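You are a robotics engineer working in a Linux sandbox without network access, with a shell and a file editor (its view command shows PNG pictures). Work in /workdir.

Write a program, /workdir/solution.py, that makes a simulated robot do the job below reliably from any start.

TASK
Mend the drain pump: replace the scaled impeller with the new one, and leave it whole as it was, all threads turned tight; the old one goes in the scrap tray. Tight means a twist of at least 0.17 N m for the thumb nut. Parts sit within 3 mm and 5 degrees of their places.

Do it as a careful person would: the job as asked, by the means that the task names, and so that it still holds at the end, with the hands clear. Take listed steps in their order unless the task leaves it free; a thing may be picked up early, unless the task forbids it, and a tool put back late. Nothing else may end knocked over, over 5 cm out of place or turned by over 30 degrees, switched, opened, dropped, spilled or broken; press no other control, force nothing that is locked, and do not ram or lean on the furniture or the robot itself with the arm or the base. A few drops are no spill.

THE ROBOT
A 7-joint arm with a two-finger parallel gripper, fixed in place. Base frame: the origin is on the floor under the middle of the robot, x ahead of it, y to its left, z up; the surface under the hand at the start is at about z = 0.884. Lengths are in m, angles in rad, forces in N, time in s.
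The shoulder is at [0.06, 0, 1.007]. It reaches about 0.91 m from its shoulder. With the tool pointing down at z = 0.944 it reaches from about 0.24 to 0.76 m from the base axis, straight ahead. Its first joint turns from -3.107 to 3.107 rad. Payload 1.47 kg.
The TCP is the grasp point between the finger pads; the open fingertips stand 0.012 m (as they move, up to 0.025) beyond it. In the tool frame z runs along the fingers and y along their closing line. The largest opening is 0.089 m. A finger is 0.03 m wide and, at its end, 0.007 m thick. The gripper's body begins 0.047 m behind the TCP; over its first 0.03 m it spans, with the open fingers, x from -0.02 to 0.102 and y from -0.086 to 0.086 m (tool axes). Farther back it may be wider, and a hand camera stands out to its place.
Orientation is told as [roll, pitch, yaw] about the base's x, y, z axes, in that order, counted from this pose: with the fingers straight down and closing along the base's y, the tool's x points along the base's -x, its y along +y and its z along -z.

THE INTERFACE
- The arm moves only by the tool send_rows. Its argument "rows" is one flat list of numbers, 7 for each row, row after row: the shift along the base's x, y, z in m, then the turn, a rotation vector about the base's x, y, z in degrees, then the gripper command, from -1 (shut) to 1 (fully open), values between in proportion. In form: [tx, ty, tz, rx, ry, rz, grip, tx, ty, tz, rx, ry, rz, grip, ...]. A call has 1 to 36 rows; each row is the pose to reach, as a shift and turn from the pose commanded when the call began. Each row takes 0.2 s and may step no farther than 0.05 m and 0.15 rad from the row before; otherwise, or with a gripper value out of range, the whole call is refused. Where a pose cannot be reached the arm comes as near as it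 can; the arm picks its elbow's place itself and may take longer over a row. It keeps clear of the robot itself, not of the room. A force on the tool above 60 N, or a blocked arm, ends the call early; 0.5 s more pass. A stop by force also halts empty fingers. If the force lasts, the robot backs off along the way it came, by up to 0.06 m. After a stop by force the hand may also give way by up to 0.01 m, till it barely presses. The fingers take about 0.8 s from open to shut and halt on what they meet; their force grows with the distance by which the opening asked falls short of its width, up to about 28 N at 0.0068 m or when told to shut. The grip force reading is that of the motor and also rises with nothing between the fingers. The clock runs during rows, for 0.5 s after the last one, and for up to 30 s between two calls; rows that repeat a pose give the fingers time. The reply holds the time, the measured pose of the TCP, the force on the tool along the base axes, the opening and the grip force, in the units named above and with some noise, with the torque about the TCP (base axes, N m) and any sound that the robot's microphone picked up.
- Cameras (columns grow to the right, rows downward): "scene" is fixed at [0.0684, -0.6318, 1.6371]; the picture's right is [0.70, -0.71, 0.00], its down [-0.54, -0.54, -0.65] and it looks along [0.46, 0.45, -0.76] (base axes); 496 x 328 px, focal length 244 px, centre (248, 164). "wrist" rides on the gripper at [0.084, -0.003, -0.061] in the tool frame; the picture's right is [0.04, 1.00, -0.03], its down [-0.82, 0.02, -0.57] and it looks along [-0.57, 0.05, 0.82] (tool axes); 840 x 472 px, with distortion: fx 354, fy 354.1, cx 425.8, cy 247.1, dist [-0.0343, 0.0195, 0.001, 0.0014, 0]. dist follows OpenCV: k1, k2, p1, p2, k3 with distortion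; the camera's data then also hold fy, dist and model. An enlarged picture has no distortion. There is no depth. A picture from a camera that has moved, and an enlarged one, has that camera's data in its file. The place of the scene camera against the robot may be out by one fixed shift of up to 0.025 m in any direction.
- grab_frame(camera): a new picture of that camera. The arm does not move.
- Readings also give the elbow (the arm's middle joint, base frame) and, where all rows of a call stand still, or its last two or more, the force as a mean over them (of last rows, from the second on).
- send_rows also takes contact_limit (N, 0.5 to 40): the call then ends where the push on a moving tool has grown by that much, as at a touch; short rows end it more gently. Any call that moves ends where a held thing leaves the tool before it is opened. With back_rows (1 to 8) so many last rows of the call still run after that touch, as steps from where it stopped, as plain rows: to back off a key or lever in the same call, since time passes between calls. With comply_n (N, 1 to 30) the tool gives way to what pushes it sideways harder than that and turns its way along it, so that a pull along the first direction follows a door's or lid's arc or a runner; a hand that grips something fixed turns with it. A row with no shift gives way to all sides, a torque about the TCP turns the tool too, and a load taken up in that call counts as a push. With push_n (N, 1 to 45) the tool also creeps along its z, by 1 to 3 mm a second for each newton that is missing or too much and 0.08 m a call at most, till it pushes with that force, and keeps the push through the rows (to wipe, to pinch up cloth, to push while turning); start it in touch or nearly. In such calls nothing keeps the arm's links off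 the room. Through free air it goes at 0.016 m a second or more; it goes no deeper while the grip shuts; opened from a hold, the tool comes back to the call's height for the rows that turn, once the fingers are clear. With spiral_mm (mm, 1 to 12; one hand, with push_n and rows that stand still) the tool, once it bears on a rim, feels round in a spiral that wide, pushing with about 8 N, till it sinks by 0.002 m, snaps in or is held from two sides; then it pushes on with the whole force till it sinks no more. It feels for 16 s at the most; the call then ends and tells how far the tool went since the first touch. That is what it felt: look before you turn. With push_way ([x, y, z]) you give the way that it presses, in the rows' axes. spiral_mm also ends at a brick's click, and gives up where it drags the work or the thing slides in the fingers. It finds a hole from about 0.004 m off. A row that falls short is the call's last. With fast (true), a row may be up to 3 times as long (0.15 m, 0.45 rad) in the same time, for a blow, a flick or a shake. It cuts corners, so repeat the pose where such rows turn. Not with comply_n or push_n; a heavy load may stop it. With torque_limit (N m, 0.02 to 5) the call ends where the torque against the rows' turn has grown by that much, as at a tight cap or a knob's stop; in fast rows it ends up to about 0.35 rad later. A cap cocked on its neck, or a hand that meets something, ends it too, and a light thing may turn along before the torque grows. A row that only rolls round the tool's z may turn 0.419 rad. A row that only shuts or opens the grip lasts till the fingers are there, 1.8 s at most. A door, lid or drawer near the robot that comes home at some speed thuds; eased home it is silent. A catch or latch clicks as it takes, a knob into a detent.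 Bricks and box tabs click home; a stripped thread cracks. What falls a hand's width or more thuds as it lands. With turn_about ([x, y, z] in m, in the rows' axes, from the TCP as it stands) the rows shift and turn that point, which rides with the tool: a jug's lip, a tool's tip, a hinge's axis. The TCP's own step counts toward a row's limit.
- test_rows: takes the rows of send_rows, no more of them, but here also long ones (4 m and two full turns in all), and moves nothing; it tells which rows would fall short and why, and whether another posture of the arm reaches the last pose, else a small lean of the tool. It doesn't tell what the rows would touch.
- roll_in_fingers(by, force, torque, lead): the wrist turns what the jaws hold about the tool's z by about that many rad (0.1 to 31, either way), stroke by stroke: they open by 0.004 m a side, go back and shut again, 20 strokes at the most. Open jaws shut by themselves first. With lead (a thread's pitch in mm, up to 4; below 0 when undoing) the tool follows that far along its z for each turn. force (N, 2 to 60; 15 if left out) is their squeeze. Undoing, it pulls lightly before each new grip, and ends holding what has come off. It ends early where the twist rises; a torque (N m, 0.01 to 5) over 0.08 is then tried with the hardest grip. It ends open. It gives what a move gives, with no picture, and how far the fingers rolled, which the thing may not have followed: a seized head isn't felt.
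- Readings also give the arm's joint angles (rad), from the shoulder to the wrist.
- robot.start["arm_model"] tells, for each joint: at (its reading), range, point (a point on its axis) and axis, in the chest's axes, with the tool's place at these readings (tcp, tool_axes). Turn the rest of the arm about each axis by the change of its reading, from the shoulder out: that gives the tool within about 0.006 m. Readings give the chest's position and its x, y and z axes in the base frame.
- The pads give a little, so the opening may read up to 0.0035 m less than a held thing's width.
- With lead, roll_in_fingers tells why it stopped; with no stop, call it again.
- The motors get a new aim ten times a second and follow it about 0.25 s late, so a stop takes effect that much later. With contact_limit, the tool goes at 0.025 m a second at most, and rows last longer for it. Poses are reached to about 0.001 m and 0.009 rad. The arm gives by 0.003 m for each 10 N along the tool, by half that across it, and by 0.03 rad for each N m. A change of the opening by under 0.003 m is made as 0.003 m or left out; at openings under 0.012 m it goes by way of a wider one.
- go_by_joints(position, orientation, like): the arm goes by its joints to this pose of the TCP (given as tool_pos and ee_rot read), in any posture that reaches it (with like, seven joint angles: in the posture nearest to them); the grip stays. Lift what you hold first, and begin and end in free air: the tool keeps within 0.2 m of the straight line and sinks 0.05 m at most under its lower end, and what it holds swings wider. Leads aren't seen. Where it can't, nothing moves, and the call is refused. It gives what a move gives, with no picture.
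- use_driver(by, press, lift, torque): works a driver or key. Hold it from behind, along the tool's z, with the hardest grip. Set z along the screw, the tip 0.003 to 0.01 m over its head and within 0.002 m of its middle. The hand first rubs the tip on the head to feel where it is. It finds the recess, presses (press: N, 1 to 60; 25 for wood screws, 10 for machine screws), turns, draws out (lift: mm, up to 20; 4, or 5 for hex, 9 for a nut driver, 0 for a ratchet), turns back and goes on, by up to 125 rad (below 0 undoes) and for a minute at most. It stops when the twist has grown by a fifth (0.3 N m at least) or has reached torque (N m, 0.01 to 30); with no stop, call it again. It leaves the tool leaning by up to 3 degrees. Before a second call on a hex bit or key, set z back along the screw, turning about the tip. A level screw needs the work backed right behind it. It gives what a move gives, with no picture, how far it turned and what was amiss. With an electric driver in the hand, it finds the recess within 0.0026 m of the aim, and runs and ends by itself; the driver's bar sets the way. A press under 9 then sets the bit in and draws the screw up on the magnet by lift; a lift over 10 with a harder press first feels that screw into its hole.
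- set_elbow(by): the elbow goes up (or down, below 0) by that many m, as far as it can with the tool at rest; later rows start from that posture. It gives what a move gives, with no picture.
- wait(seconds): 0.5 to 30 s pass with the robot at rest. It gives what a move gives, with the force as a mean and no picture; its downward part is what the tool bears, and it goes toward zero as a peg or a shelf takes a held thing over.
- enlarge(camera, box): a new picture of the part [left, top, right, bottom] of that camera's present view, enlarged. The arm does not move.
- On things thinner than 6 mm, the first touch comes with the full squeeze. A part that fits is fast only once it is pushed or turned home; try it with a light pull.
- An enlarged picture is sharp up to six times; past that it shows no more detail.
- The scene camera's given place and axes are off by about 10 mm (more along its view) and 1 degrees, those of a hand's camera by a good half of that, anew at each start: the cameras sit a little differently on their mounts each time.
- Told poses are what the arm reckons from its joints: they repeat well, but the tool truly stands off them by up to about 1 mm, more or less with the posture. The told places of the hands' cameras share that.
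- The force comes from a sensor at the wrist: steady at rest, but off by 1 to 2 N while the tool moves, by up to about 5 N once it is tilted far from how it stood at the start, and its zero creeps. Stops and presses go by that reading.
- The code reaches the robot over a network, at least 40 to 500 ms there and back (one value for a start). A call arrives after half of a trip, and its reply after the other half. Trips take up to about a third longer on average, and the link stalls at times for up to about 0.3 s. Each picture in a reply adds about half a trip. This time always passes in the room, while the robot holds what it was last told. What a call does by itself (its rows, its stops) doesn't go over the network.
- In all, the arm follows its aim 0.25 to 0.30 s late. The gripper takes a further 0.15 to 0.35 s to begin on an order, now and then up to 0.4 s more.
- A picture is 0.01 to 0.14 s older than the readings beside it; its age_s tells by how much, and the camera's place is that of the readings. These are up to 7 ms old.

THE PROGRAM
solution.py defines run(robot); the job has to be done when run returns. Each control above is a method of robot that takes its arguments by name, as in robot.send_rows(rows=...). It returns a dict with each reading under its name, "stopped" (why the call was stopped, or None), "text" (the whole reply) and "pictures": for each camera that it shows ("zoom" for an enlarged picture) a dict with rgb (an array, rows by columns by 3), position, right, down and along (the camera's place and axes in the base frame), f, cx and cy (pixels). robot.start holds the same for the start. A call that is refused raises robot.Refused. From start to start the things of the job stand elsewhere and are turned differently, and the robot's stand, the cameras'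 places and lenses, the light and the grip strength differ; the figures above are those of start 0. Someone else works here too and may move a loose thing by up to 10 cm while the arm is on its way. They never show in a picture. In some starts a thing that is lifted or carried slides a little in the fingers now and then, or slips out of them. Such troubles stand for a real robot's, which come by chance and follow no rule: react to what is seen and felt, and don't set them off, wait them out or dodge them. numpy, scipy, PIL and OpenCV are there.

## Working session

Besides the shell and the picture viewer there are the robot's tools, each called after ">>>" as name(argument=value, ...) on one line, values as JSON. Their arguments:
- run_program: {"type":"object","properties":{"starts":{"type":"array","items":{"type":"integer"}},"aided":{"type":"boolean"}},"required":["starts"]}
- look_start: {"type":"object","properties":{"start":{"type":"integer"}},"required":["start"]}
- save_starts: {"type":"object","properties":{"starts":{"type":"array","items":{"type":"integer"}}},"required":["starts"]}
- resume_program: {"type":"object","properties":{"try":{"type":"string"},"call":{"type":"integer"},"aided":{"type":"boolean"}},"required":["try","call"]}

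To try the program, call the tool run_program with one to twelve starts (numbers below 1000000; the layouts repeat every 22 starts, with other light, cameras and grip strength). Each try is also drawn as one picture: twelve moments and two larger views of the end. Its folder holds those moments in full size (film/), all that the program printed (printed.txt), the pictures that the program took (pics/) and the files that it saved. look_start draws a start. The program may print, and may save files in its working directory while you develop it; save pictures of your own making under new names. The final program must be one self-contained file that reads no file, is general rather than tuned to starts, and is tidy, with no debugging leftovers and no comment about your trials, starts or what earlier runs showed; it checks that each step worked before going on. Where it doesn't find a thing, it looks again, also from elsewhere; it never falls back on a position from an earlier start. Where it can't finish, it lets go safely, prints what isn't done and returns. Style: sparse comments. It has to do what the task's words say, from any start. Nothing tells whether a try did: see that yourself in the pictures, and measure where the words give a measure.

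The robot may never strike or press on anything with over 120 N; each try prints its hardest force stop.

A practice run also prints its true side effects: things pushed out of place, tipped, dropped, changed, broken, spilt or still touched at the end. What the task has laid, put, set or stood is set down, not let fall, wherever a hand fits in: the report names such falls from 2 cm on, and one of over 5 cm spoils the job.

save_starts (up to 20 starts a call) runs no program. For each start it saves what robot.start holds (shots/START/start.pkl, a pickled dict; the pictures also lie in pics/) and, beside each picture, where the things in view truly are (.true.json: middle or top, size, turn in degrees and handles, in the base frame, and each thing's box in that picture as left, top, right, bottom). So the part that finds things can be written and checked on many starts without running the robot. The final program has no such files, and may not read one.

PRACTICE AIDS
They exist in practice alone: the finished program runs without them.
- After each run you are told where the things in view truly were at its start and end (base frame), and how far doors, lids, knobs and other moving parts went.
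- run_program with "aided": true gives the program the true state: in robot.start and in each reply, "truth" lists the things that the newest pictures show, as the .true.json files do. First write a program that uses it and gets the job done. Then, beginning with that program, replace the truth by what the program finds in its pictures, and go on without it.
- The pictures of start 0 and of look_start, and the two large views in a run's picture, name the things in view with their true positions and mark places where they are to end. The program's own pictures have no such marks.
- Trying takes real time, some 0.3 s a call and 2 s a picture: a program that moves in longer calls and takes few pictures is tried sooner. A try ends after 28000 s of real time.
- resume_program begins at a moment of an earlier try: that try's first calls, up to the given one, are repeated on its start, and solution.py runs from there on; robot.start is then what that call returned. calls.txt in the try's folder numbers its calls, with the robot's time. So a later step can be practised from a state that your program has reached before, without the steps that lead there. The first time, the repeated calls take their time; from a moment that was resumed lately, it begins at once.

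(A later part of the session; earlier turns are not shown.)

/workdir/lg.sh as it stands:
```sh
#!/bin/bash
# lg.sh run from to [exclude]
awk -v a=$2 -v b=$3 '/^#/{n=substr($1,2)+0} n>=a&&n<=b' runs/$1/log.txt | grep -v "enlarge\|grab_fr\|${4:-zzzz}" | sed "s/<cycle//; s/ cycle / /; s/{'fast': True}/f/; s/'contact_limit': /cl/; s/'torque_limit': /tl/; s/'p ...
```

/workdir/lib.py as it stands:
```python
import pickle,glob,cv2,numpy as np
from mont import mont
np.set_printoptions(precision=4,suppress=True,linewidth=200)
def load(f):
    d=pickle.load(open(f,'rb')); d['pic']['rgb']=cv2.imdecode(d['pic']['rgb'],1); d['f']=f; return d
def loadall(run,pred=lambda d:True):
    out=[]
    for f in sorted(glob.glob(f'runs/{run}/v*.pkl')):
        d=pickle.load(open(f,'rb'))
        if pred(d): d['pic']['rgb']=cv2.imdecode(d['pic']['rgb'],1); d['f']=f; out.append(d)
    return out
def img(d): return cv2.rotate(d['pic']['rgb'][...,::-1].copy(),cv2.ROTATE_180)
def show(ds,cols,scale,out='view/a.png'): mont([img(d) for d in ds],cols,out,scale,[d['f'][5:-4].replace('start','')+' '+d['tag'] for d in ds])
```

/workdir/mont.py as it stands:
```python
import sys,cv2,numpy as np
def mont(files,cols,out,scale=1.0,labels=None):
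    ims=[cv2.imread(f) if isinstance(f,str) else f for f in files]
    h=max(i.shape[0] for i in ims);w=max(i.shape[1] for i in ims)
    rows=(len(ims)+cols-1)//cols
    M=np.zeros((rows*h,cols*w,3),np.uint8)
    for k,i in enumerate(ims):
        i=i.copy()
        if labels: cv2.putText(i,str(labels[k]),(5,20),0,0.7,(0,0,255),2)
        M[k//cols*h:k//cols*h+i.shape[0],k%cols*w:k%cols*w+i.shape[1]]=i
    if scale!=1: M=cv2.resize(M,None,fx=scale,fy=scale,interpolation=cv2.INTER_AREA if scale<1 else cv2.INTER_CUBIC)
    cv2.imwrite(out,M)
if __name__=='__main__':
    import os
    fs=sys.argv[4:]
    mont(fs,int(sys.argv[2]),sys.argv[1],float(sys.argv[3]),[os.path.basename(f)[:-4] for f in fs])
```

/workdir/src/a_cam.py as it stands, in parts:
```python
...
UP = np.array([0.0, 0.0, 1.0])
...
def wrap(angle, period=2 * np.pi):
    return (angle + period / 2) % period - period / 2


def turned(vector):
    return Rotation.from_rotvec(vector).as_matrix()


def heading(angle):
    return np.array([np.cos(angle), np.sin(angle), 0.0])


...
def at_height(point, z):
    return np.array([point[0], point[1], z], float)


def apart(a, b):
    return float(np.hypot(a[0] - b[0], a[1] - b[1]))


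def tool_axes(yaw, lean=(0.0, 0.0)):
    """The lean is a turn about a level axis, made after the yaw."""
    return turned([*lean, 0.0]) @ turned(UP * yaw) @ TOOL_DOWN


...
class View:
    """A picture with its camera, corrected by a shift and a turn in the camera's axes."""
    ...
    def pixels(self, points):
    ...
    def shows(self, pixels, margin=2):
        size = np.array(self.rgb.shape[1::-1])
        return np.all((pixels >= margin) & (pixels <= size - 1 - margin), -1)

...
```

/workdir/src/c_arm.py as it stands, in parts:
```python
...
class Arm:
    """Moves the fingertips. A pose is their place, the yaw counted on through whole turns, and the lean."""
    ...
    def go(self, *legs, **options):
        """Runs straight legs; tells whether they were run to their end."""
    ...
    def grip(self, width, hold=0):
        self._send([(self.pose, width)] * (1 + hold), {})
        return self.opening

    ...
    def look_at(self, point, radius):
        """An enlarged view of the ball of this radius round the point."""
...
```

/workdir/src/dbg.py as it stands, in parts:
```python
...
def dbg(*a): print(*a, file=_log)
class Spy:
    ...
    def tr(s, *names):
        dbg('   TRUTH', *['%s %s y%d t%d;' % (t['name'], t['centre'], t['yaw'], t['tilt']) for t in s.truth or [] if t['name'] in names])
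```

```bash
cd /workdir && python3 - <<'E'
from lib import *
d=loadall('009_start10',lambda d:d['tag']=='gripped cap')[0];i=d['info']
open('src/x_pry.py','w').write(f'''
def run(robot):
    robot=Spy(robot); robot.start=robot.r.grab_frame(camera='wrist'); a=Arm(robot); a.correction=np.array({d['corr'].tolist()})
    c=np.array({i['c'].tolist()}); s={i['s']}; z0={i['z0']}; py={i['py']}; H=lambda h:z0+h*s
'''+'''
    def snap(tag,P,rad): Spy.tag=tag; a.look_at(P,rad); robot.enlarge(camera='scene',box=box); robot.tr('pump motor','shaft cap')
    a.grip(0.025); u=View(robot.r.grab_frame(camera='scene')['pictures']['scene']).pixels(at_height(c,H(0.09))); box=[int(u[0]-30),int(u[1]-25),int(u[0]+30),int(u[1]+25)]
    a.go(dict(to=at_height(c,H(0.1))))
    y=a.yaw+wrap(py-a.yaw,2*np.pi/3)+0.35
    def pose(t,up=0):
        lean=t*heading(y+np.pi/2)[:2]
        return dict(to=at_height(c,H(0.079)+up)+0.007*tool_axes(y,lean)[:,2],lean=lean,yaw=y)
    a.go(pose(0.55,0.02)); a.go(dict(pose(0.55),step=0.003),contact_limit=3); a.grip(0,2); snap('g',a.tip,0.05)
    for t in np.arange(0.57,1.0,0.02):
        a.go(dict(pose(t),hold=2)); dbg('T',round(t,2),a.reading['ft_torque'])
        if 'pop' in a.reading['text'] or np.linalg.norm(a.force)>20 or np.linalg.norm(a.reading['ft_torque'])>1.5: break
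    snap('p',a.tip,0.05)
    for k in range(4): a.go(dict(to=a.aim+UP*0.002,hold=2))
    snap('l',a.tip,0.05)
''')
E
cat src/a_cam.py src/b1_find.py src/c_arm.py src/dbg.py src/x_pry.py > solution.py && python3 -c "import solution"
```

```text
(no output)
```

>>> resume_program(try="009_start10", call=141, aided=true)

```text
start 10: the program crashed; ended at 288 s after 1 calls; force stops 0; side effects: pump cap is still touched; picture: runs/011_start10/film.png
truly, at the start (base frame, m): new impeller middle [0.719, 0.155, 0.901], turned -43.0 degrees; pump housing middle [0.597, 0.051, 0.967], turned -81.0 degrees; clamp plate middle [0.622, 0.055, 0.98], turned -81.0 degrees; thumb nut middle [0.652, 0.06, 0.989], turned -103.0 degrees; thumb nut middle [0.591, 0.083, 0.99], turned 29.0 degrees; thumb nut middle [0.601, 0.019, 0.99], turned 24.0 degrees; pump scrap top [0.706, -0.108, 0.895], turned -81.0 degrees; pump motor middle [0.615, 0.054, 0.939], turned -81.0 degrees; pump parts board middle [0.634, 0.07, 0.887], turned -84.0 degrees; scrap tray middle [0.706, -0.108, 0.904], turned -81.0 degrees
truly, at the end (base frame, m): new impeller middle [0.719, 0.155, 0.901], turned -43.0 degrees; pump housing middle [0.371, 0.169, 0.912], turned -147.0 degrees; clamp plate middle [0.384, 0.147, 0.926], turned -146.0 degrees; shaft cap middle [0.615, 0.054, 0.968], turned -79.0 degrees; thumb nut middle [0.441, 0.026, 0.896], turned 18.0 degrees; thumb nut middle [0.577, -0.091, 0.905], turned -177.0 degrees; thumb nut middle [0.56, 0.194, 0.905], turned -145.0 degrees; scaled impeller middle [0.615, 0.054, 0.951], turned -80.0 degrees; pump motor middle [0.615, 0.054, 0.939], turned -80.0 degrees; pump parts board middle [0.634, 0.07, 0.887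], turned -84.0 degrees; scrap tray middle [0.706, -0.108, 0.904], turned -81.0 degrees; dosing cup middle [0.831, -0.1, 0.915], turned -84.0 degrees; pump leaflet middle [0.904, 0.198, 1.015], turned -89.0 degrees; measuring jug middle [0.955, -0.096, 0.948], turned -11.0 degrees
truly, parts that move: lantern switch turns from 0 (shut) to 60 (open) degrees: -0 at the start, -0 to -0 on the way, -0 at the end; lantern battery lid turns from 0 (shut) to 85 (open) degrees: -0 at the start, -0 to -0 on the way, -0 at the end
Traceback (most recent call last):
  File "solution.py", line 421, in run
    robot=Spy(robot); robot.start=robot.r.grab_frame(camera='wrist'); a=Arm(robot); a.correction=np.array([0.006505272572033232, 0.004787933767210086, 0.010454827187521207, 0.0015426736331508528, -0.004737194062046496, 0.0032271955913072267])
                                                                        ~~~^^^^^^^
  File "solution.py", line 268, in __init__
    self.pose, self.width = self._felt(0.0), WIDEST
                            ~~~~~~~~~~^^^^^
  File "solution.py", line 335, in _felt
    lean = lean_of(-self.axes[:, 2])
                    ^^^^^^^^^
  File "solution.py", line 278, in axes
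    return Rotation.from_euler("xyz", self.reading["ee_rot"]).as_matrix() @ TOOL_DOWN
                                      ~~~~~~~~~~~~^^^^^^^^^^
KeyError: 'ee_rot'
```

```bash
cd /workdir && sed -i "s/robot.start=robot.r.grab_frame(camera='wrist')/robot.start=dict(robot.start,pictures=robot.r.grab_frame(camera='wrist')['pictures'])/" src/x_pry.py && cat src/a_cam.py src/b1_find.py src/c_arm.py src/dbg.py src/x_pry.py > solution.py
```

```text
(no output)
```

>>> resume_program(try="009_start10", call=141, aided=true)

```text
start 10: the program ran to its end; ended at 319 s after 27 calls; force stops 0; side effects: pump cap is still touched; picture: runs/012_start10/film.png
truly, at the start (base frame, m): new impeller middle [0.719, 0.155, 0.901], turned -43.0 degrees; pump housing middle [0.597, 0.051, 0.967], turned -81.0 degrees; clamp plate middle [0.622, 0.055, 0.98], turned -81.0 degrees; thumb nut middle [0.652, 0.06, 0.989], turned -103.0 degrees; thumb nut middle [0.591, 0.083, 0.99], turned 29.0 degrees; thumb nut middle [0.601, 0.019, 0.99], turned 24.0 degrees; pump scrap top [0.706, -0.108, 0.895], turned -81.0 degrees; pump motor middle [0.615, 0.054, 0.939], turned -81.0 degrees; pump parts board middle [0.634, 0.07, 0.887], turned -84.0 degrees; scrap tray middle [0.706, -0.108, 0.904], turned -81.0 degrees
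truly, at the end (base frame, m): new impeller middle [0.719, 0.154, 0.901], turned -43.0 degrees; pump housing middle [0.371, 0.169, 0.912], turned -147.0 degrees; clamp plate middle [0.384, 0.147, 0.926], turned -146.0 degrees; shaft cap middle [0.615, 0.053, 0.976], turned -92.0 degrees; thumb nut middle [0.441, 0.026, 0.896], turned 18.0 degrees; thumb nut middle [0.577, -0.091, 0.905], turned -177.0 degrees; thumb nut middle [0.56, 0.194, 0.905], turned -145.0 degrees; scaled impeller middle [0.616, 0.054, 0.951], turned -81.0 degrees; pump scrap top [0.707, -0.108, 0.895], turned -81.0 degrees; pump motor middle [0.616, 0.054, 0.939], turned -81.0 degrees; pump parts board middle [0.634, 0.07, 0.887], turned -84.0 degrees; scrap tray middle [0.707, -0.108, 0.904], turned -81.0 degrees; dosing cup middle [0.831, -0.1, 0.915], turned -84.0 degrees; pump leaflet middle [0.904, 0.198, 1.015], turned -89.0 degrees; measuring jug middle [0.955, -0.096, 0.948], turned -11.0 degrees; laundry soap middle [0.828, -0.292, 0.9], turned -57.0 degrees
```

```bash
cd /workdir; ./lg.sh 012_start10 0 100 | sed 's/{cl3}//' | awk '/^T /{print prev, $0; prev=""; next} {if(prev)print prev; prev=$0} END{print prev}'; python3 -c "
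from lib import *
ds=loadall('012_start10')
mont([img(d) if k%2==0 else d['pic']['rgb'][...,::-1] for k,d in enumerate(ds)],4,'view/a.png',0.5)"
```

```text
#1 t289 p 615.0 54.1 964.5 y2.25 M 0.2 -0.4 0.0 Tz 0.00 o 25.2 g0
#2 t291 p 614.0 54.6 993.6 y2.25 F -0.2 0.5 -0.3 Tz -0.01 o 25.2 g0
#3 t293 p 606.5 58.1 983.3 y2.60 F 0.3 -0.2 0.1 Tz 0.00 o 25.2 g0
#4 t296  p 606.7 58.3 963.2 y2.61 F 0.4 -0.1 -0.2 Tz 0.00 o 25.2 g0
#5 t297 p 606.8 58.3 963.4 y2.61 M 0.7 0.1 -0.1 Tz 0.00 o 13.2 g28
 TRUTH shaft cap [0.615, 0.054, 0.968] y-80 t0; pump motor [0.615, 0.054, 0.939] y-80 t0;
#8 t299 p 606.4 58.4 963.3 y2.61 M 0.1 0.5 0.1 Tz 0.00 o 13.2 g28 T 0.57 [-0.07, 0.08, 0.0]
#9 t301 p 606.2 58.9 963.2 y2.61 M 0.5 0.4 -0.2 Tz -0.03 o 13.2 g28 T 0.59 [-0.09, 0.15, -0.03]
#10 t302 p 606.3 58.9 963.1 y2.61 M 0.1 0.8 0.0 Tz 0.00 o 13.2 g28 T 0.61 [-0.08, 0.1, 0.0]
#11 t304 p 606.2 59.0 963.0 y2.61 M 0.6 0.6 0.0 Tz -0.03 o 13.2 g28 T 0.63 [-0.07, 0.17, -0.03]
#12 t305 p 605.8 59.2 962.7 y2.61 M 0.3 0.5 0.2 Tz -0.02 o 13.2 g27 T 0.65 [-0.06, 0.12, -0.02]
#13 t306 p 605.7 59.2 962.4 y2.61 M 0.7 0.3 0.1 Tz -0.04 o 13.2 g28 T 0.67 [-0.05, 0.19, -0.04]
#14 t308 p 605.5 59.3 962.0 y2.60 M 0.4 -0.0 0.0 Tz 0.00 o 13.2 g28 T 0.69 [-0.01, 0.14, 0.0]
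#15 t309 p 605.1 59.5 961.6 y2.60 M 0.1 0.1 -0.1 Tz -0.01 o 13.2 g28 T 0.71 [0.0, 0.1, -0.01]
#16 t311 p 605.0 59.6 961.3 y2.60 M 0.6 -0.2 -0.0 Tz -0.01 o 13.2 g28 T 0.73 [0.04, 0.09, -0.01]
#17 t312 p 605.1 60.3 962.3 y2.60 M 0.2 0.1 2.3 Tz -0.02 o 13.2 g28 heard: pop T 0.75 [-0.04, -0.02, -0.02]
 TRUTH shaft cap [0.616, 0.054, 0.969] y-91 t1; pump motor [0.616, 0.054, 0.939] y-81 t0;
#20 t314 p 605.0 60.1 963.2 y2.61 M 0.3 0.2 0.0 Tz -0.02 o 13.2 g28
#21 t316 p 604.9 60.2 965.3 y2.60 M 0.4 0.0 -0.2 Tz -0.01 o 13.2 g28
#22 t317 p 605.2 60.0 967.4 y2.60 M 0.6 0.2 -0.2 Tz -0.04 o 13.2 g28
#23 t318 p 604.6 59.1 969.3 y2.60 M 0.6 -0.1 -0.6 Tz -0.02 o 13.2 g27
 TRUTH shaft cap [0.615, 0.053, 0.976] y-92 t1; pump motor [0.616, 0.054, 0.939] y-81 t0;
```

View /workdir/view/a.png

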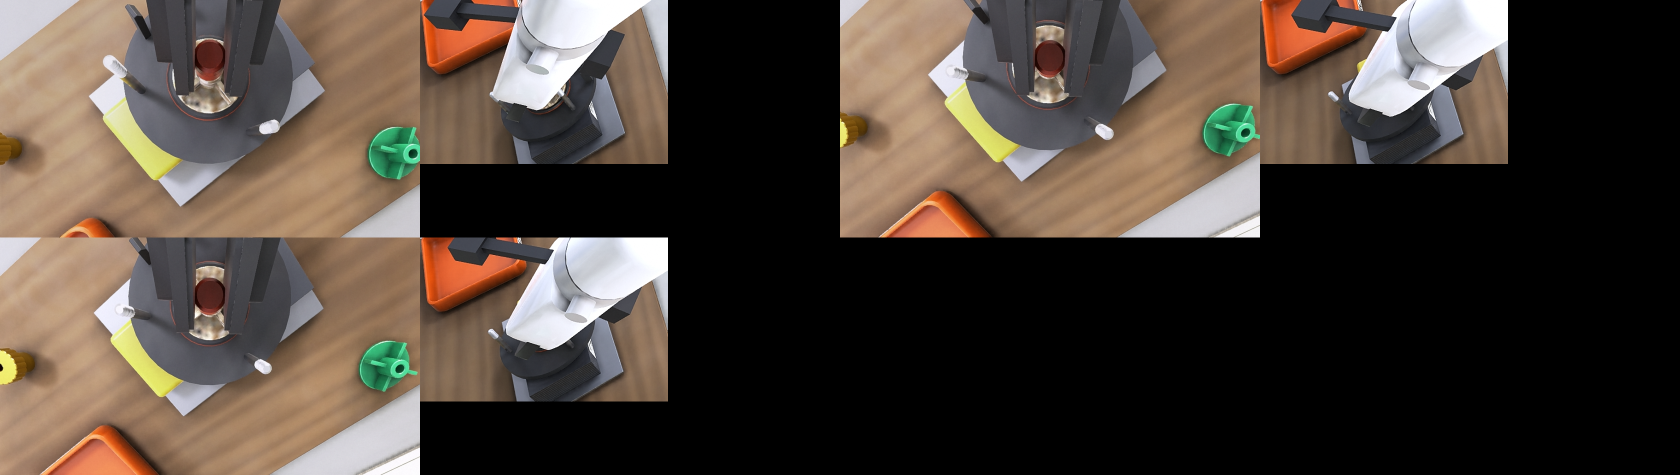

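```bash
cd /workdir && for s in 9 10 14 17 20; do grep -h DROP runs/009_start$s/log.txt | tr '\n' ' '; echo; done; python3 -c "
from lib import *
ims=[]
for s in (9,17,20):
    ims+=[img(d)[:,200:640] for d in loadall(f'009_start{s}',lambda d:d['tag'] in('picked nut','over nut'))]
ims+=[img(d)[:,200:640] for d in loadall('009_start14',lambda d:d['tag']=='trouble')[1:2]+loadall('009_start20',lambda d:d['tag']=='snug')[:1]]
mont(ims,6,'view/a.png',0.55)"
```

```text
DROP nut 1.3 DROP nut -0.4 DROP nut -8.8 DROP unit -9.8 DROP cap -9.9 DROP old 15.2 
DROP nut 0.9 DROP nut -8.8 DROP nut 1.5 DROP unit -9.3 DROP cap 78.6 
DROP nut 1.4 
DROP nut 2.8 DROP nut -7.9 DROP nut -8.5 DROP unit -10.0 DROP cap -1.2 DROP old 27.8 
DROP nut -6.2 DROP nut -7.7 DROP nut -8.0 DROP unit -9.2 DROP cap -9.2 DROP old -2.2 
```

View /workdir/view/a.png

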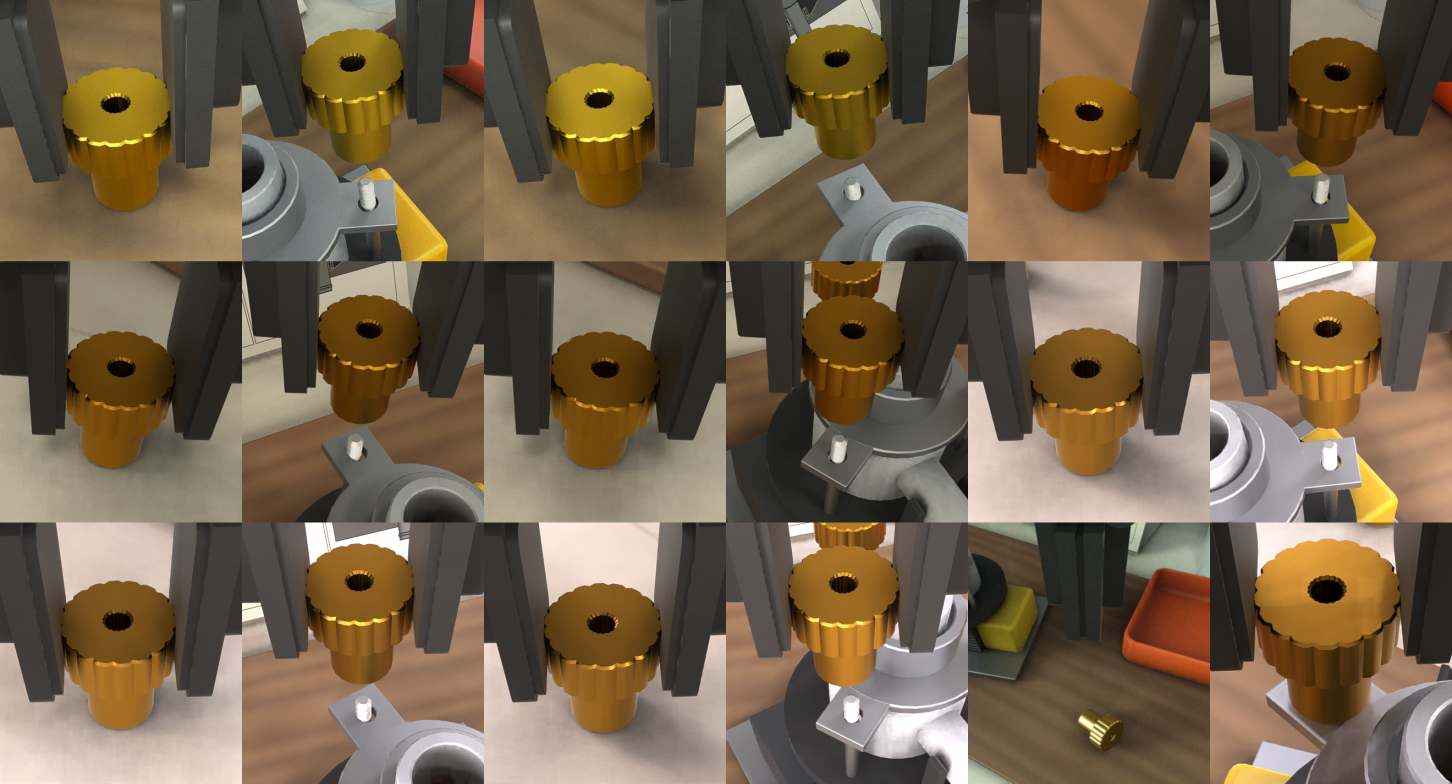

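```bash
cd /workdir && for s in 9 17; do n=$(grep "low old" runs/009_start$s/log.txt | head -1 | cut -c2-4); ./lg.sh 009_start$s $((n-1)) $((n+2)); done
cat > src/b2_fit.py <<'E'


class Shape:
    """Solid rods (end, end, radius), rings (middle, radius, facing) and lines, given in mm about the foot."""

    def __init__(self, rods, rings=(), lines=()):
        self.rods = [(np.array(a) / 1000, np.array(b) / 1000, radius / 1000) for a, b, radius in rods]
        self.rings = [(np.array(middle) / 1000, radius / 1000, facing) for middle, radius, facing in rings]
        self.lines = [np.array(ends) / 1000 for ends in lines]

    def contains(self, points):
        inside = np.zeros(points.shape[:-1], bool)
        for a, b, radius in self.rods:
            length = np.linalg.norm(b - a)
            along = (points - a) @ (b - a) / length
            across = np.sum((points - a) ** 2, -1) - along ** 2
            inside |= (along > 0) & (along < length - 0.0002) & (across < (radius - 0.0001) ** 2)
        return inside

    def outline(self, eye, spacing):
        """The short edges that are seen from the eye, as pairs of ends."""
        def circle(middle, radius, axis):
            u = unit(np.cross(axis, [0.3, 0.9, 0.1]))
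            angle = np.linspace(0, 2 * np.pi, max(9, int(2 * np.pi * radius / spacing)))[:, None]
            return middle + radius * (np.cos(angle) * u + np.sin(angle) * np.cross(axis, u))

        def line(a, b):
            return np.linspace(a, b, 2 + int(np.linalg.norm(b - a) / spacing))

        curves = [line(*ends) for ends in self.lines]
        curves += [circle(middle, radius, UP) for middle, radius, facing in self.rings
                   if facing * (eye - middle)[2] > 0]
        for a, b, radius in self.rods:
            side = radius * unit(np.cross(b - a, eye - a))
            curves += [circle(a, radius, unit(b - a)), circle(b, radius, unit(b - a)),
                       line(a + side, b + side), line(a - side, b - side)]
        edges = np.concatenate([np.stack([curve[:-1], curve[1:]], 1) for curve in curves])
        ray = unit(eye - edges[:, 0])[:, None] * np.geomspace(0.0007, 0.07, 20)[:, None]
        return edges[~self.contains(edges[:, :1] + ray).any(1)]


class Edges:
    """The thinned edges of a view, with their directions doubled so that dark and light sides count alike."""

    def __init__(self, view, middle, hidden=None):
        self.view, self.hidden, self.blurred = view, hidden, {}
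        self.pixel = (middle - view.eye) @ view.axes[:, 2] / view.focal[0]
        sigma = max(0.8, 0.00018 / self.pixel)
        shade = cv2.GaussianBlur(np.log(view.rgb.astype(np.float32) + 20), (0, 0), sigma)
        dy, dx = np.gradient(shade, axis=(0, 1))
        way = np.stack([(dx * dx - dy * dy).mean(-1), 2 * (dx * dy).mean(-1)], -1) * 2 * np.pi * sigma ** 2
        power = np.linalg.norm(way, axis=-1).astype(np.float32)
        angle = np.arctan2(way[..., 1], way[..., 0]).astype(np.float32) / 2
        rows, columns = np.indices(power.shape, np.float32)
        ridge = np.all([power >= cv2.remap(power, columns + k * np.cos(angle), rows + k * np.sin(angle),
                                           cv2.INTER_LINEAR) for k in (-1, 1)], 0)
        self.way = (way * (ridge * power / (power ** 2 + 0.09 ** 4))[..., None]).astype(np.float32)

    def field(self, width):
        if width not in self.blurred:
            sigma = max(0.8, width / self.pixel)
            way = cv2.GaussianBlur(self.way, (0, 0), sigma) * np.float32(sigma * 2.5)
            self.blurred[width] = way / (1 + np.sum(way ** 2, -1, keepdims=True) ** 2 / 3) ** 0.25
        return self.blurred[width]

    def visible(self, shape, size, foot, axes, spacing):
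        """The shape's edges in sight, from its foot, and what share of them the hand and the frame leave."""
        edges = size * shape.outline(axes.T @ (self.view.eye - foot) / size, spacing) @ axes.T
        pixels = self.view.pixels(foot + edges.mean(1))
        shown = self.view.shows(pixels)
        if self.hidden is not None:
            shown[shown] = ~self.hidden[tuple(pixels[shown].astype(int).T[::-1])]
        return edges[shown], shown.mean()

    def match(self, edges, feet, width):
        """What share of the edges is found, for each of these places."""
        span = np.diff(self.view.pixels(feet.mean(0) + edges), axis=1)[:, 0]
        length = np.linalg.norm(span, axis=1) + 1e-9
        way = np.stack([span[:, 1] ** 2 - span[:, 0] ** 2, -2 * span[:, 0] * span[:, 1]], -1) / length[:, None]
        pixels = self.view.pixels(feet[:, None] + edges.mean(1)).astype(np.float32)
        found = cv2.remap(self.field(width), pixels[..., 0], pixels[..., 1], cv2.INTER_LINEAR)
        return np.einsum("fek,ek->f", found, way) / length.sum()

    def search(self, shape, size, foot, stances, half, step):
        """The best (score, foot, axes) on a level grid round the foot."""
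        ticks = np.arange(-int(half / step), int(half / step) + 1) * step
        feet = foot + np.array([(x, y, 0.0) for x in ticks for y in ticks])
        best = 0.0, foot, stances[0]
        for axes in stances:
            edges, share = self.visible(shape, size, foot, axes, max(0.001, 2 * step))
            if share > 0.3:
                scores = self.match(edges, feet, max(0.0003, 0.7 * step))
                if scores.max() > best[0]:
                    best = float(scores.max()), feet[scores.argmax()], axes
        return best

    def fit(self, shape, size, foot, axes, half, swing=0.0):
        """Narrows down the place of a shape, and its turn about the vertical if that may swing."""
        for step in (0.001, 0.0003, 0.0001):
            turn = step / 0.025
            stances = [turned(UP * k * turn) @ axes for k in range(-int(swing / turn), int(swing / turn) + 1)]
            score, foot, axes = self.search(shape, size, foot, stances, half, step)
            half, swing = 1.3 * step, min(swing, turn)
        return score, foot, axes
E
python3 - <<'E'
s=open('src/a_cam.py').read()
if 'def unit' not in s: s=s.replace("def heading(angle):","def unit(vector):\n    return vector / np.linalg.norm(vector, axis=-1, keepdims=True)\n\n\ndef heading(angle):")
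open('src/a_cam.py','w').write(s)
E
cat > t_dim.py <<'E'
for f in ('a_cam','b1_find','b2_fit'): exec(open(f'src/{f}.py').read())
from lib import *
import sys,time
def post(r,a,b,x=0,y=0): return ((x,y,a),(x,y,b),r)
W=[heading(k*2*np.pi/3) for k in range(3)]
def ears(w,l,r,z):
    out=[]
    for u in W:
        v=np.cross(UP,u);P=[u*a+v*b+UP*z for a,b in((r,w),(l,w),(l,-w),(r,-w))];out+=list(zip(P,P[1:]))
    return out
M=dict(
 nut=(lambda p:Shape([post(p[0],p[1],p[2]),post(p[3],p[4],p[1])],[((0,0,p[6]),p[5],1)]),[12,17.3,26,7.5,0.3,2.9,26.4]),
 cap=(lambda p:Shape([post(p[0],p[1],p[2])],[((0,0,p[4]),p[3],1)]),[6.4,0.3,12.5,5.3,14]),
 new=(lambda p:Shape([post(p[0],p[1],p[2]),post(p[3],p[2],p[4])],[((0,0,p[6]),p[5],1)]),[19,0.2,2.5,6.4,18.7,3,19]),
 unit=(lambda p:Shape([post(p[0],p[1],p[2]),post(p[3],p[2],p[4]),post(p[5],p[4],p[6]),post(p[7],p[6],p[8]),((-20,0,p[13]),(-p[14],0,p[13]),p[15])],[((0,0,p[16]),p[9],1)]+[(u*p[17]+UP*p[4],p[10],1) for u in W],ears(p[11],p[12],25,p[4])),[26,0.5,34,26.5,37.8,17.5,51.3,13.2,58.3,9.5,2.9,8,46,15,62,8.5,58.6,36.9]),
 motor=(lambda p:Shape([post(p[0],p[1],p[2]),post(p[3],p[2],p[4]),post(19,49,51.5),post(6.4,51.5,68)]+[post(p[5],p[2],p[6],*u[:2]*p[7]) for u in W]),[45,41,45.2,22,47,2,93,36.9]))
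def draw(v,sh,s,foot,axes,im=None,col=(255,0,255)):
    im=v.rgb[...,::-1].copy() if im is None else im
    e=foot+s*sh.outline(axes.T@(v.eye-foot)/s,0.001)@axes.T
    for p in v.pixels(e.mean(1)): cv2.circle(im,tuple(int(x) for x in np.round(p*16)),16,col,-1,cv2.LINE_AA,4)
    return im
def cases(k):
    out=[]
    for st in (9,17,20,10):
        for d in loadall(f'009_start{st}',lambda d:d['tag'] in (('with cap','with old') if k=='motor' else ('before '+k,'parked '+k,'with unit' if k=='unit' else '-')) and 'dist' not in d['pic'])[-4:]:
            i=d['info'];name=dict(nut='thumb nut',cap='shaft cap',new='new impeller',unit='pump housing',motor='pump motor')[k]
            t=min([t for t in d['truth'] if t['name']==name],key=lambda t:apart(t['centre'],i['P']));z=t['foot_top_z'][0]
            z=min((i['z0'],i['z0']-0.009,i['z0']+0.0452*i['s']),key=lambda a:abs(a-z));v=View(d['pic'],d['corr']);foot=at_height(i['P'],z)
            out.append([Edges(v,foot+UP*0.02),i['s'],foot,turned(UP*np.radians(t['yaw']+90)),d])
    return out
if __name__=='__main__':
  ims=[]
  for k in sys.argv[1:]:
    mk,p=M[k];p=np.array(p,float);C=cases(k);t=time.time()
    for it in range(3):
        R=[c[0].fit(mk(p),c[1],c[2],c[3],0.004,0.05*(k in('unit','motor'))) for c in C]
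        if it==2: break
        def sc(p): sh=mk(p); return np.mean([c[0].match(c[0].visible(sh,c[1],r[1],r[2],0.0012)[0],r[1][None],0.0003)[0] for c,r in zip(C,R)])
        for j in range(len(p)):
            D=np.arange(-4,5)*(0.4 if it==0 else 0.1);p[j]+=D[np.argmax([sc(p+d*np.eye(len(p))[j]) for d in D])]
    print(k,p.round(1),'\n',np.round([r[0] for r in R],2),'\n',[tuple(np.round(c[4]['axes'].T@(r[1]-c[2])*1e3,1)[:2].tolist()) for c,r in zip(C,R)],round(time.time()-t))
    ims+=[draw(c[0].view,mk(p),c[1],r[1],r[2])[::-1,::-1][:,160:680] for c,r in list(zip(C,R))[1::len(C)//2+(len(C)>4)][:2]]
  mont(ims,4,'view/a.png',0.9)
E
python3 t_dim.py nut cap new unit motor
```

```text
#206 t427 travel<park f p 644.3 -235.8 1047.5 y0.32 F -0.4 0.3 -1.0 Tz 0.00 o 13.1 g28 out of reach, approached as far as the arm can: row 5 (row 5: j
#208 t435 lower<park {cl2} p 667.7 -250.1 982.2 y0.32 F -0.4 0.7 -0.3 Tz 0.00 o 13.1 g27
#209 t443 lower<park {cl2} p 683.1 -259.5 932.9 y0.32 F -0.3 0.8 -0.2 Tz 0.00 o 13.1 g28 out of reach, approached as far as the arm can: row 28 (row 2
DROP old 15.2
#182 t309 travel<park f p 505.6 -382.5 1030.5 y0.36 F 0.3 0.3 -0.2 Tz 0.00 o 12.7 g29 out of reach, approached as far as the arm can: row 5 (row 5: jo
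#184 t317 lower<park {cl2} p 493.4 -406.8 964.8 y0.37 F 0.3 0.2 -0.2 Tz 0.01 o 12.7 g28
#185 t321 lower<park {cl2} p 488.3 -419.2 932.0 y0.37 F 0.2 0.3 -0.5 Tz 0.01 o 12.7 g28 out of reach, approached as far as the arm can: row 19 (row 19
DROP old 27.8
nut [12.  16.7 26.3  7.5 -0.1  2.7 26.2] 
 [0.67 0.71 0.71 0.01 0.66 0.72 0.68 0.66 0.68 0.68 0.66 0.68 0.73 0.67 0.72] 
 [(0.7, 0.2), (1.4, -0.1), (0.6, 0.3), (-3.8, 4.3), (0.5, -0.1), (0.9, 0.4), (0.4, 0.1), (0.5, 0.0), (-0.0, -0.2), (0.2, -0.1), (-0.2, -0.3), (0.1, -0.4), (1.2, -0.3), (-0.1, 0.1), (0.5, 0.1)] 2
cap [ 6.5  0.1 12.6  5.3 14.3] 
 [0.9  0.89 0.92 0.9  0.88 0.89 0.13] 
 [(-0.0, 0.1), (0.0, 0.0), (0.4, 0.0), (0.5, 0.2), (-1.0, -0.2), (-0.8, -0.2), (-3.0, 0.3)] 1
new [18.7  0.2  2.5  6.4 18.7  3.2 18.2] 
 [0.78 0.82 0.82] 
 [(-1.2, 0.0), (-1.0, -0.3), (-1.9, -0.1)] 1
unit [26.1  0.1 32.6 28.5 37.8 17.7 51.6 13.2 58.6  9.3  3.1  8.4 45.2 16.6 62.1  8.7 58.5 36.7] 
 [0.55 0.56 0.43 0.42 0.55 0.58 0.49 0.48 0.54 0.52 0.44 0.42 0.56 0.55 0.47] 
 [(-0.0, 0.8), (-0.3, 0.3), (1.2, 0.6), (1.3, 0.4), (-0.2, 0.2), (0.4, -0.1), (0.1, 0.3), (0.1, 0.3), (-0.1, 0.8), (-0.9, -0.4), (0.4, -0.2), (-0.0, -0.3), (0.2, -0.2), (0.1, -0.6), (1.3, 0.0)] 35
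motor [46.3 39.  45.2 21.9 45.3  2.4 92.5 36.8] 
 [0.52 0.56 0.54 0.59 0.53 0.58 0.57 0.6  0.51 0.53 0.55 0.55 0.52 0.57 0.01 0.  ] 
 [(-0.2, 0.8), (-0.6, 0.1), (-0.3, 0.7), (-0.4, -0.0), (0.0, 0.0), (0.0, -0.3), (-0.1, 0.1), (0.3, -0.2), (-0.9, 0.7), (-1.2, -0.6), (-0.7, 0.8), (-1.0, -0.3), (0.1, -0.1), (-0.2, -0.4), (-6.9, -1.8), (4.9, 1.8)] 25
```

View /workdir/view/a.png

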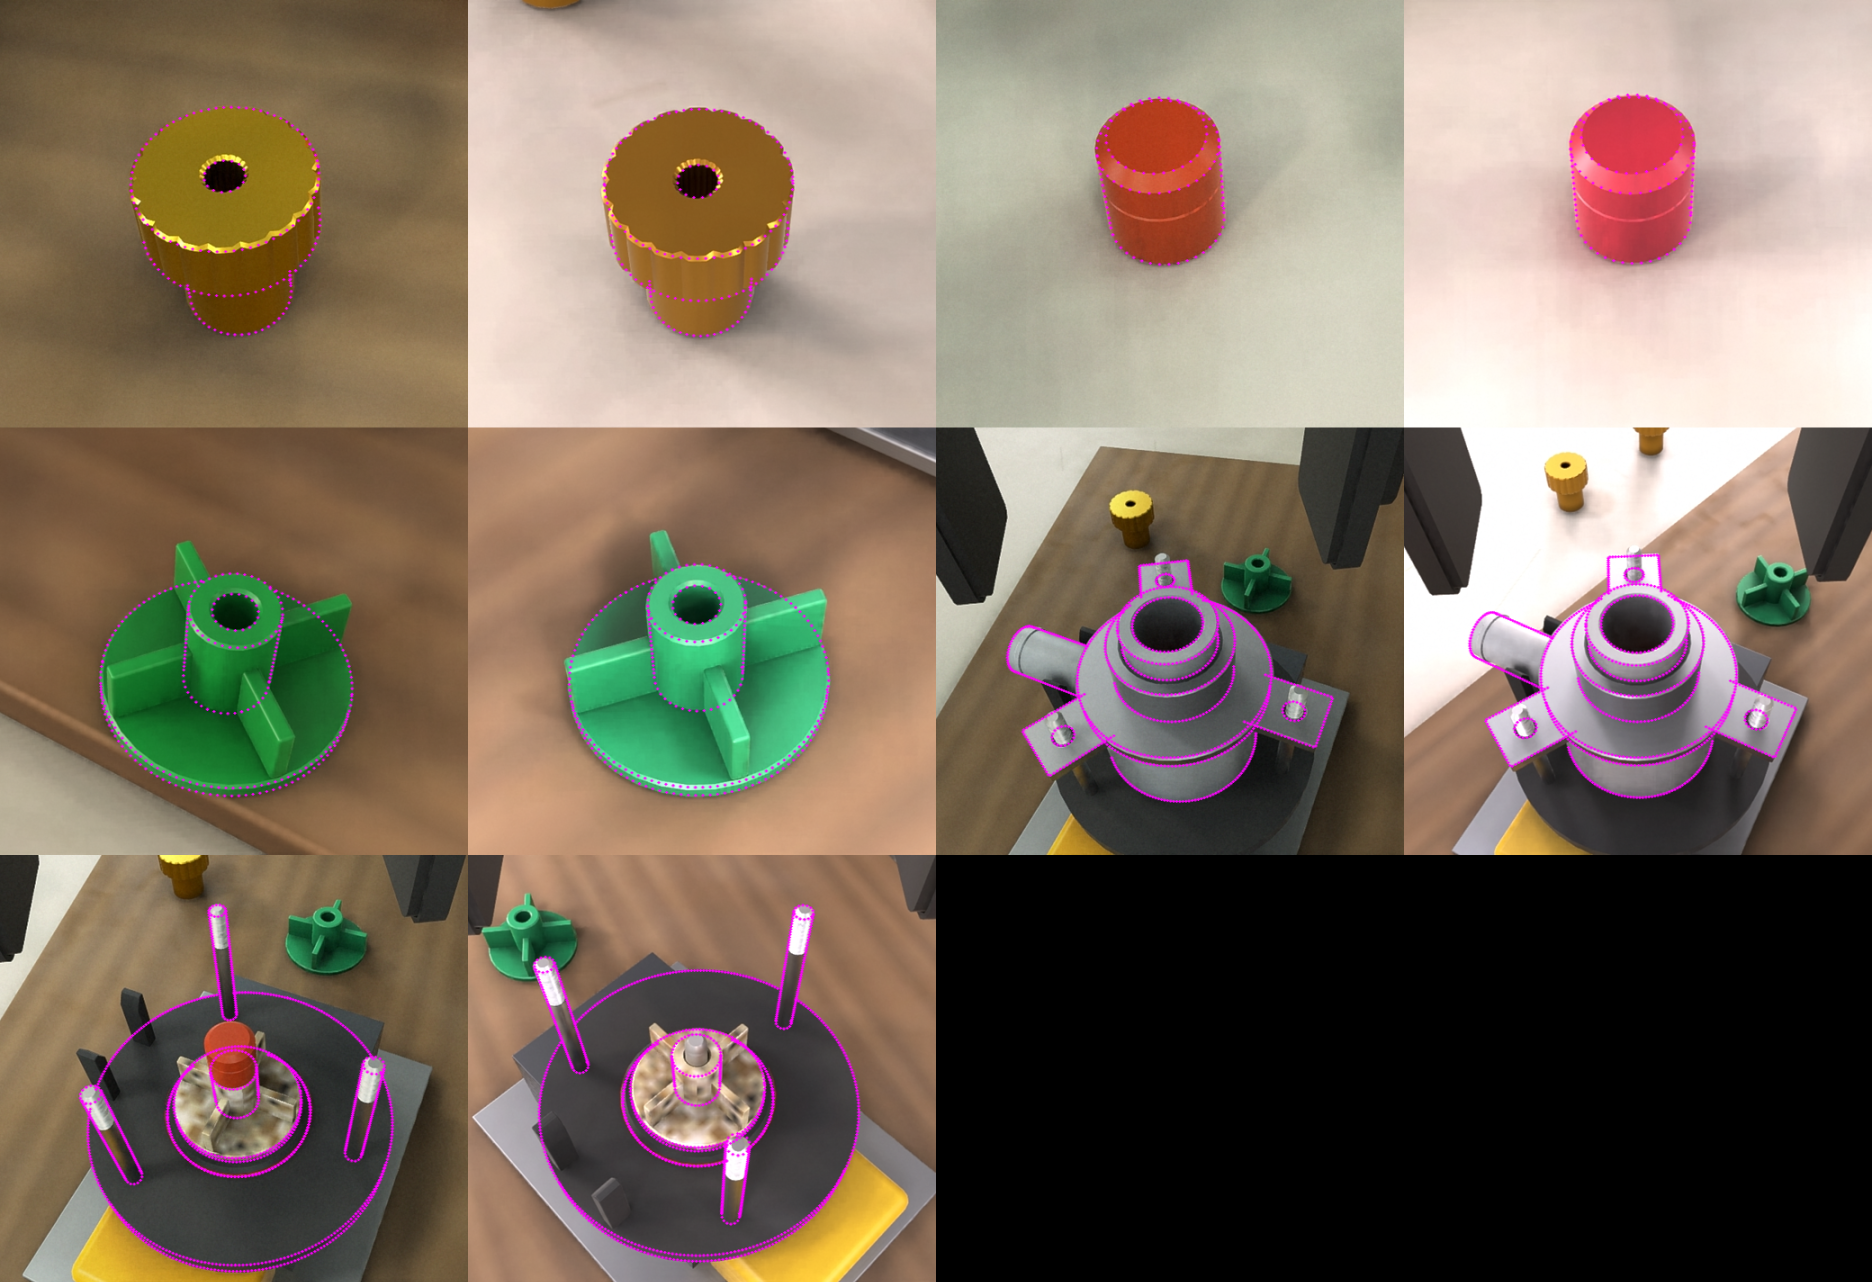

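```bash
cd /workdir && grep "^#182\|^#185" runs/009_start17/log.txt | cut -c100-400; for s in 17 20; do grep -o "^#[0-9]* .* q [-0-9.]* [-0-9.]*" runs/009_start$s/log.txt | awk 'NR%4==0{printf "%s:%s/%s ",$1,$(NF-1),$NF}'; echo; echo; done; head -c 600 runs/009_start17/calls.txt; python3 -c "
import pickle,numpy as np
np.set_printoptions(precision=4,suppress=True)
m=pickle.load(open('shots/0/start.pkl','rb'))['arm_model'];print(list(m))"
```

```text
.00 o 12.7 g29 q 1.6 1.59 out of reach, approached as far as the arm can: row 5 (row 5: joint 1 at its end (1 is at the shoulder); short
Tz 0.01 o 12.7 g28 q 1.6 1.44 out of reach, approached as far as the arm can: row 19 (row 19: joint 1 at its end (1 is at the shoulder); sho
#7:0.2/0.04 #14:0.4/-1.16 #18:-0.1/2.69 #22:-0.1/2.68 #26:-0.1/2.69 #30:0.5/-2.61 #34:0.4/-2.62 #39:0.0/2.50 #45:0.0/2.50 #49:-0.1/2.67 #53:0.7/-2.50 #57:-0.1/2.67 #61:-0.1/2.67 #65:-0.1/2.66 #69:0.7/-2.52 #75:0.6/2.30 #80:0.7/2.85 #84:1.6/-2.15 #88:0.7/2.84 #92:0.7/2.85 #96:1.6/-2.15 #100:0.7/2.84 #104:1.6/-2.18 #110:2.2/2.81 #116:2.1/0.77 #123:2.1/0.75 #127:2.1/0.76 #134:2.4/2.80 #139:2.1/2.02 #146:2.1/0.73 #151:2.1/0.73 #157:1.9/2.09 #163:1.9/2.15 #170:2.1/0.73 #175:2.1/0.75 #181:2.1/0.77 #186:1.6/1.44 #193:1.1/1.85 #199:1.3/1.79 #206:1.6/0.49 #211:1.6/0.53 #217:1.5/1.83 #224:1.6/0.50 #229:1.6/0.54 #235:1.1/1.59 #242:1.7/0.55 #247:1.7/0.57 #256:1.6/1.90 #261:2.2/-2.82 #266:1.4/2.02 #271:2.1/-2.86 #275:2.1/-2.85 #280:1.4/1.10 #284:2.1/-2.87 #288:2.1/-2.86 #293:1.8/-1.41 #297:1.8/-1.29 #301:1.7/-1.14 #305:1.7/-0.99 #309:1.7/-0.85 #313:1.7/-0.70 #317:1.6/-0.56 #321:1.6/-0.46 #328:1.1/1.56 #334:2.2/-2.87 #338:2.2/-2.89 #343:1.5/2.09 #348:2.2/-2.89 #353:1.9/-1.40 #357:1.9/-1.29 #361:1.9/-1.15 #365:1.8/-1.00 #369:1.8/-0.84 #373:1.8/-0.69 #377:1.8/-0.54 #381:1.8/-0.42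 #388:1.2/1.59 #394:2.1/-2.83 #398:2.1/-2.85 #403:1.4/1.98 #408:2.1/-2.86 #413:1.8/-1.37 #417:1.8/-1.28 #421:1.8/-1.14 #425:1.8/-0.99 #429:1.7/-0.85 #433:1.7/-0.70 #437:1.7/-0.56 #441:1.7/-0.44 

#7:0.4/0.10 #14:0.6/-1.07 #19:0.4/0.09 #23:0.4/0.08 #27:0.4/0.05 #32:0.0/2.71 #36:-0.0/2.70 #40:0.0/2.71 #44:0.8/-2.49 #48:0.8/-2.50 #52:0.8/-2.50 #56:0.0/2.71 #60:0.8/-2.50 #66:0.4/2.54 #71:0.2/2.75 #75:0.2/2.75 #79:0.2/2.75 #83:1.0/-2.43 #87:1.0/-2.44 #91:1.0/-2.44 #95:0.2/2.75 #99:1.0/-2.47 #105:0.7/2.41 #110:0.8/2.90 #114:0.8/2.90 #118:0.8/2.90 #122:1.6/-2.18 #126:1.6/-2.18 #130:1.6/-2.18 #135:1.6/-2.22 #140:0.9/2.71 #148:0.9/1.32 #153:0.9/1.32 #158:0.9/1.29 #164:0.9/2.22 #170:1.1/1.37 #177:1.1/1.41 #181:1.1/1.41 #188:1.2/2.24 #193:0.5/2.44 #200:0.7/1.26 #205:0.7/1.26 #211:0.4/2.61 #217:0.3/2.57 #225:1.1/-1.60 #230:0.7/1.23 #236:0.7/1.24 #243:0.4/2.44 #248:0.7/1.23 #254:0.6/1.23 #261:0.6/2.35 #266:0.7/1.22 #272:0.6/1.23 #278:0.6/1.21 #286:0.6/2.57 #292:1.0/-2.32 #296:0.2/2.65 #301:1.0/-2.33 #306:1.0/-2.33 #310:0.3/1.76 #314:0.9/-2.36 #318:0.9/-2.35 #323:0.6/-0.85 #327:0.6/-0.73 #331:0.5/-0.57 #335:0.5/-0.42 #339:0.5/-0.27 #343:0.5/-0.11 #347:0.5/0.04 #351:0.4/0.12 #358:0.3/2.46 #364:0.6/-2.42 #368:-0.2/2.55 #373:0.6/-2.44 #378:0.6/-2.44 #383:0.3/-0.92 #387:0.3/-0.79 #391:0.3/-0.63 #395:0.3/-0.48 #399:0.2/-0.33 #403:0.2/-0.17 #407:0.2/-0.02 #411:0.2/0.05 #418:0.0/2.51 #424:0.4/-2.49 #428:0.4/-2.51 #433:-0.3/2.54 #438:0.4/-2.51 #443:0.2/-0.97 #447:0.1/-0.87 #451:0.1/-0.72 #455:0.1/-0.56 #459:0.1/-0.41 #463:0.0/-0.25 #467:0.0/-0.10 #471:0.0/0.02 

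1 2.8 s go_by_joints
2 2.8 s grab_frame
3 5.4 s send_rows
4 5.4 s enlarge
5 7.3 s send_rows
6 7.3 s enlarge
7 9.1 s send_rows
8 9.1 s enlarge
9 10.8 s send_rows
10 10.9 s enlarge
11 12.6 s send_rows
12 12.7 s enlarge
13 14.2 s send_rows
14 16.4 s send_rows
15 17.6 s send_rows
16 18.6 s send_rows
17 21.8 s send_rows
18 23.2 s send_rows
19 24.4 s send_rows
20 25.6 s send_rows
21 29.2 s send_rows
22 33.6 s send_rows
23 35.0 s send_rows
24 38.6 s send_rows
25 43.0 s send_rows
26 44.4 s send_rows
27 48.0 s send_rows
28 52.4 s send_rows
29 53.8 s send_rows
30 57.4 s send_rows
31 61.8 s send_rows
32 ['at', 'range', 'point', 'axis', 'slides', 'tcp', 'tool_axes']
```

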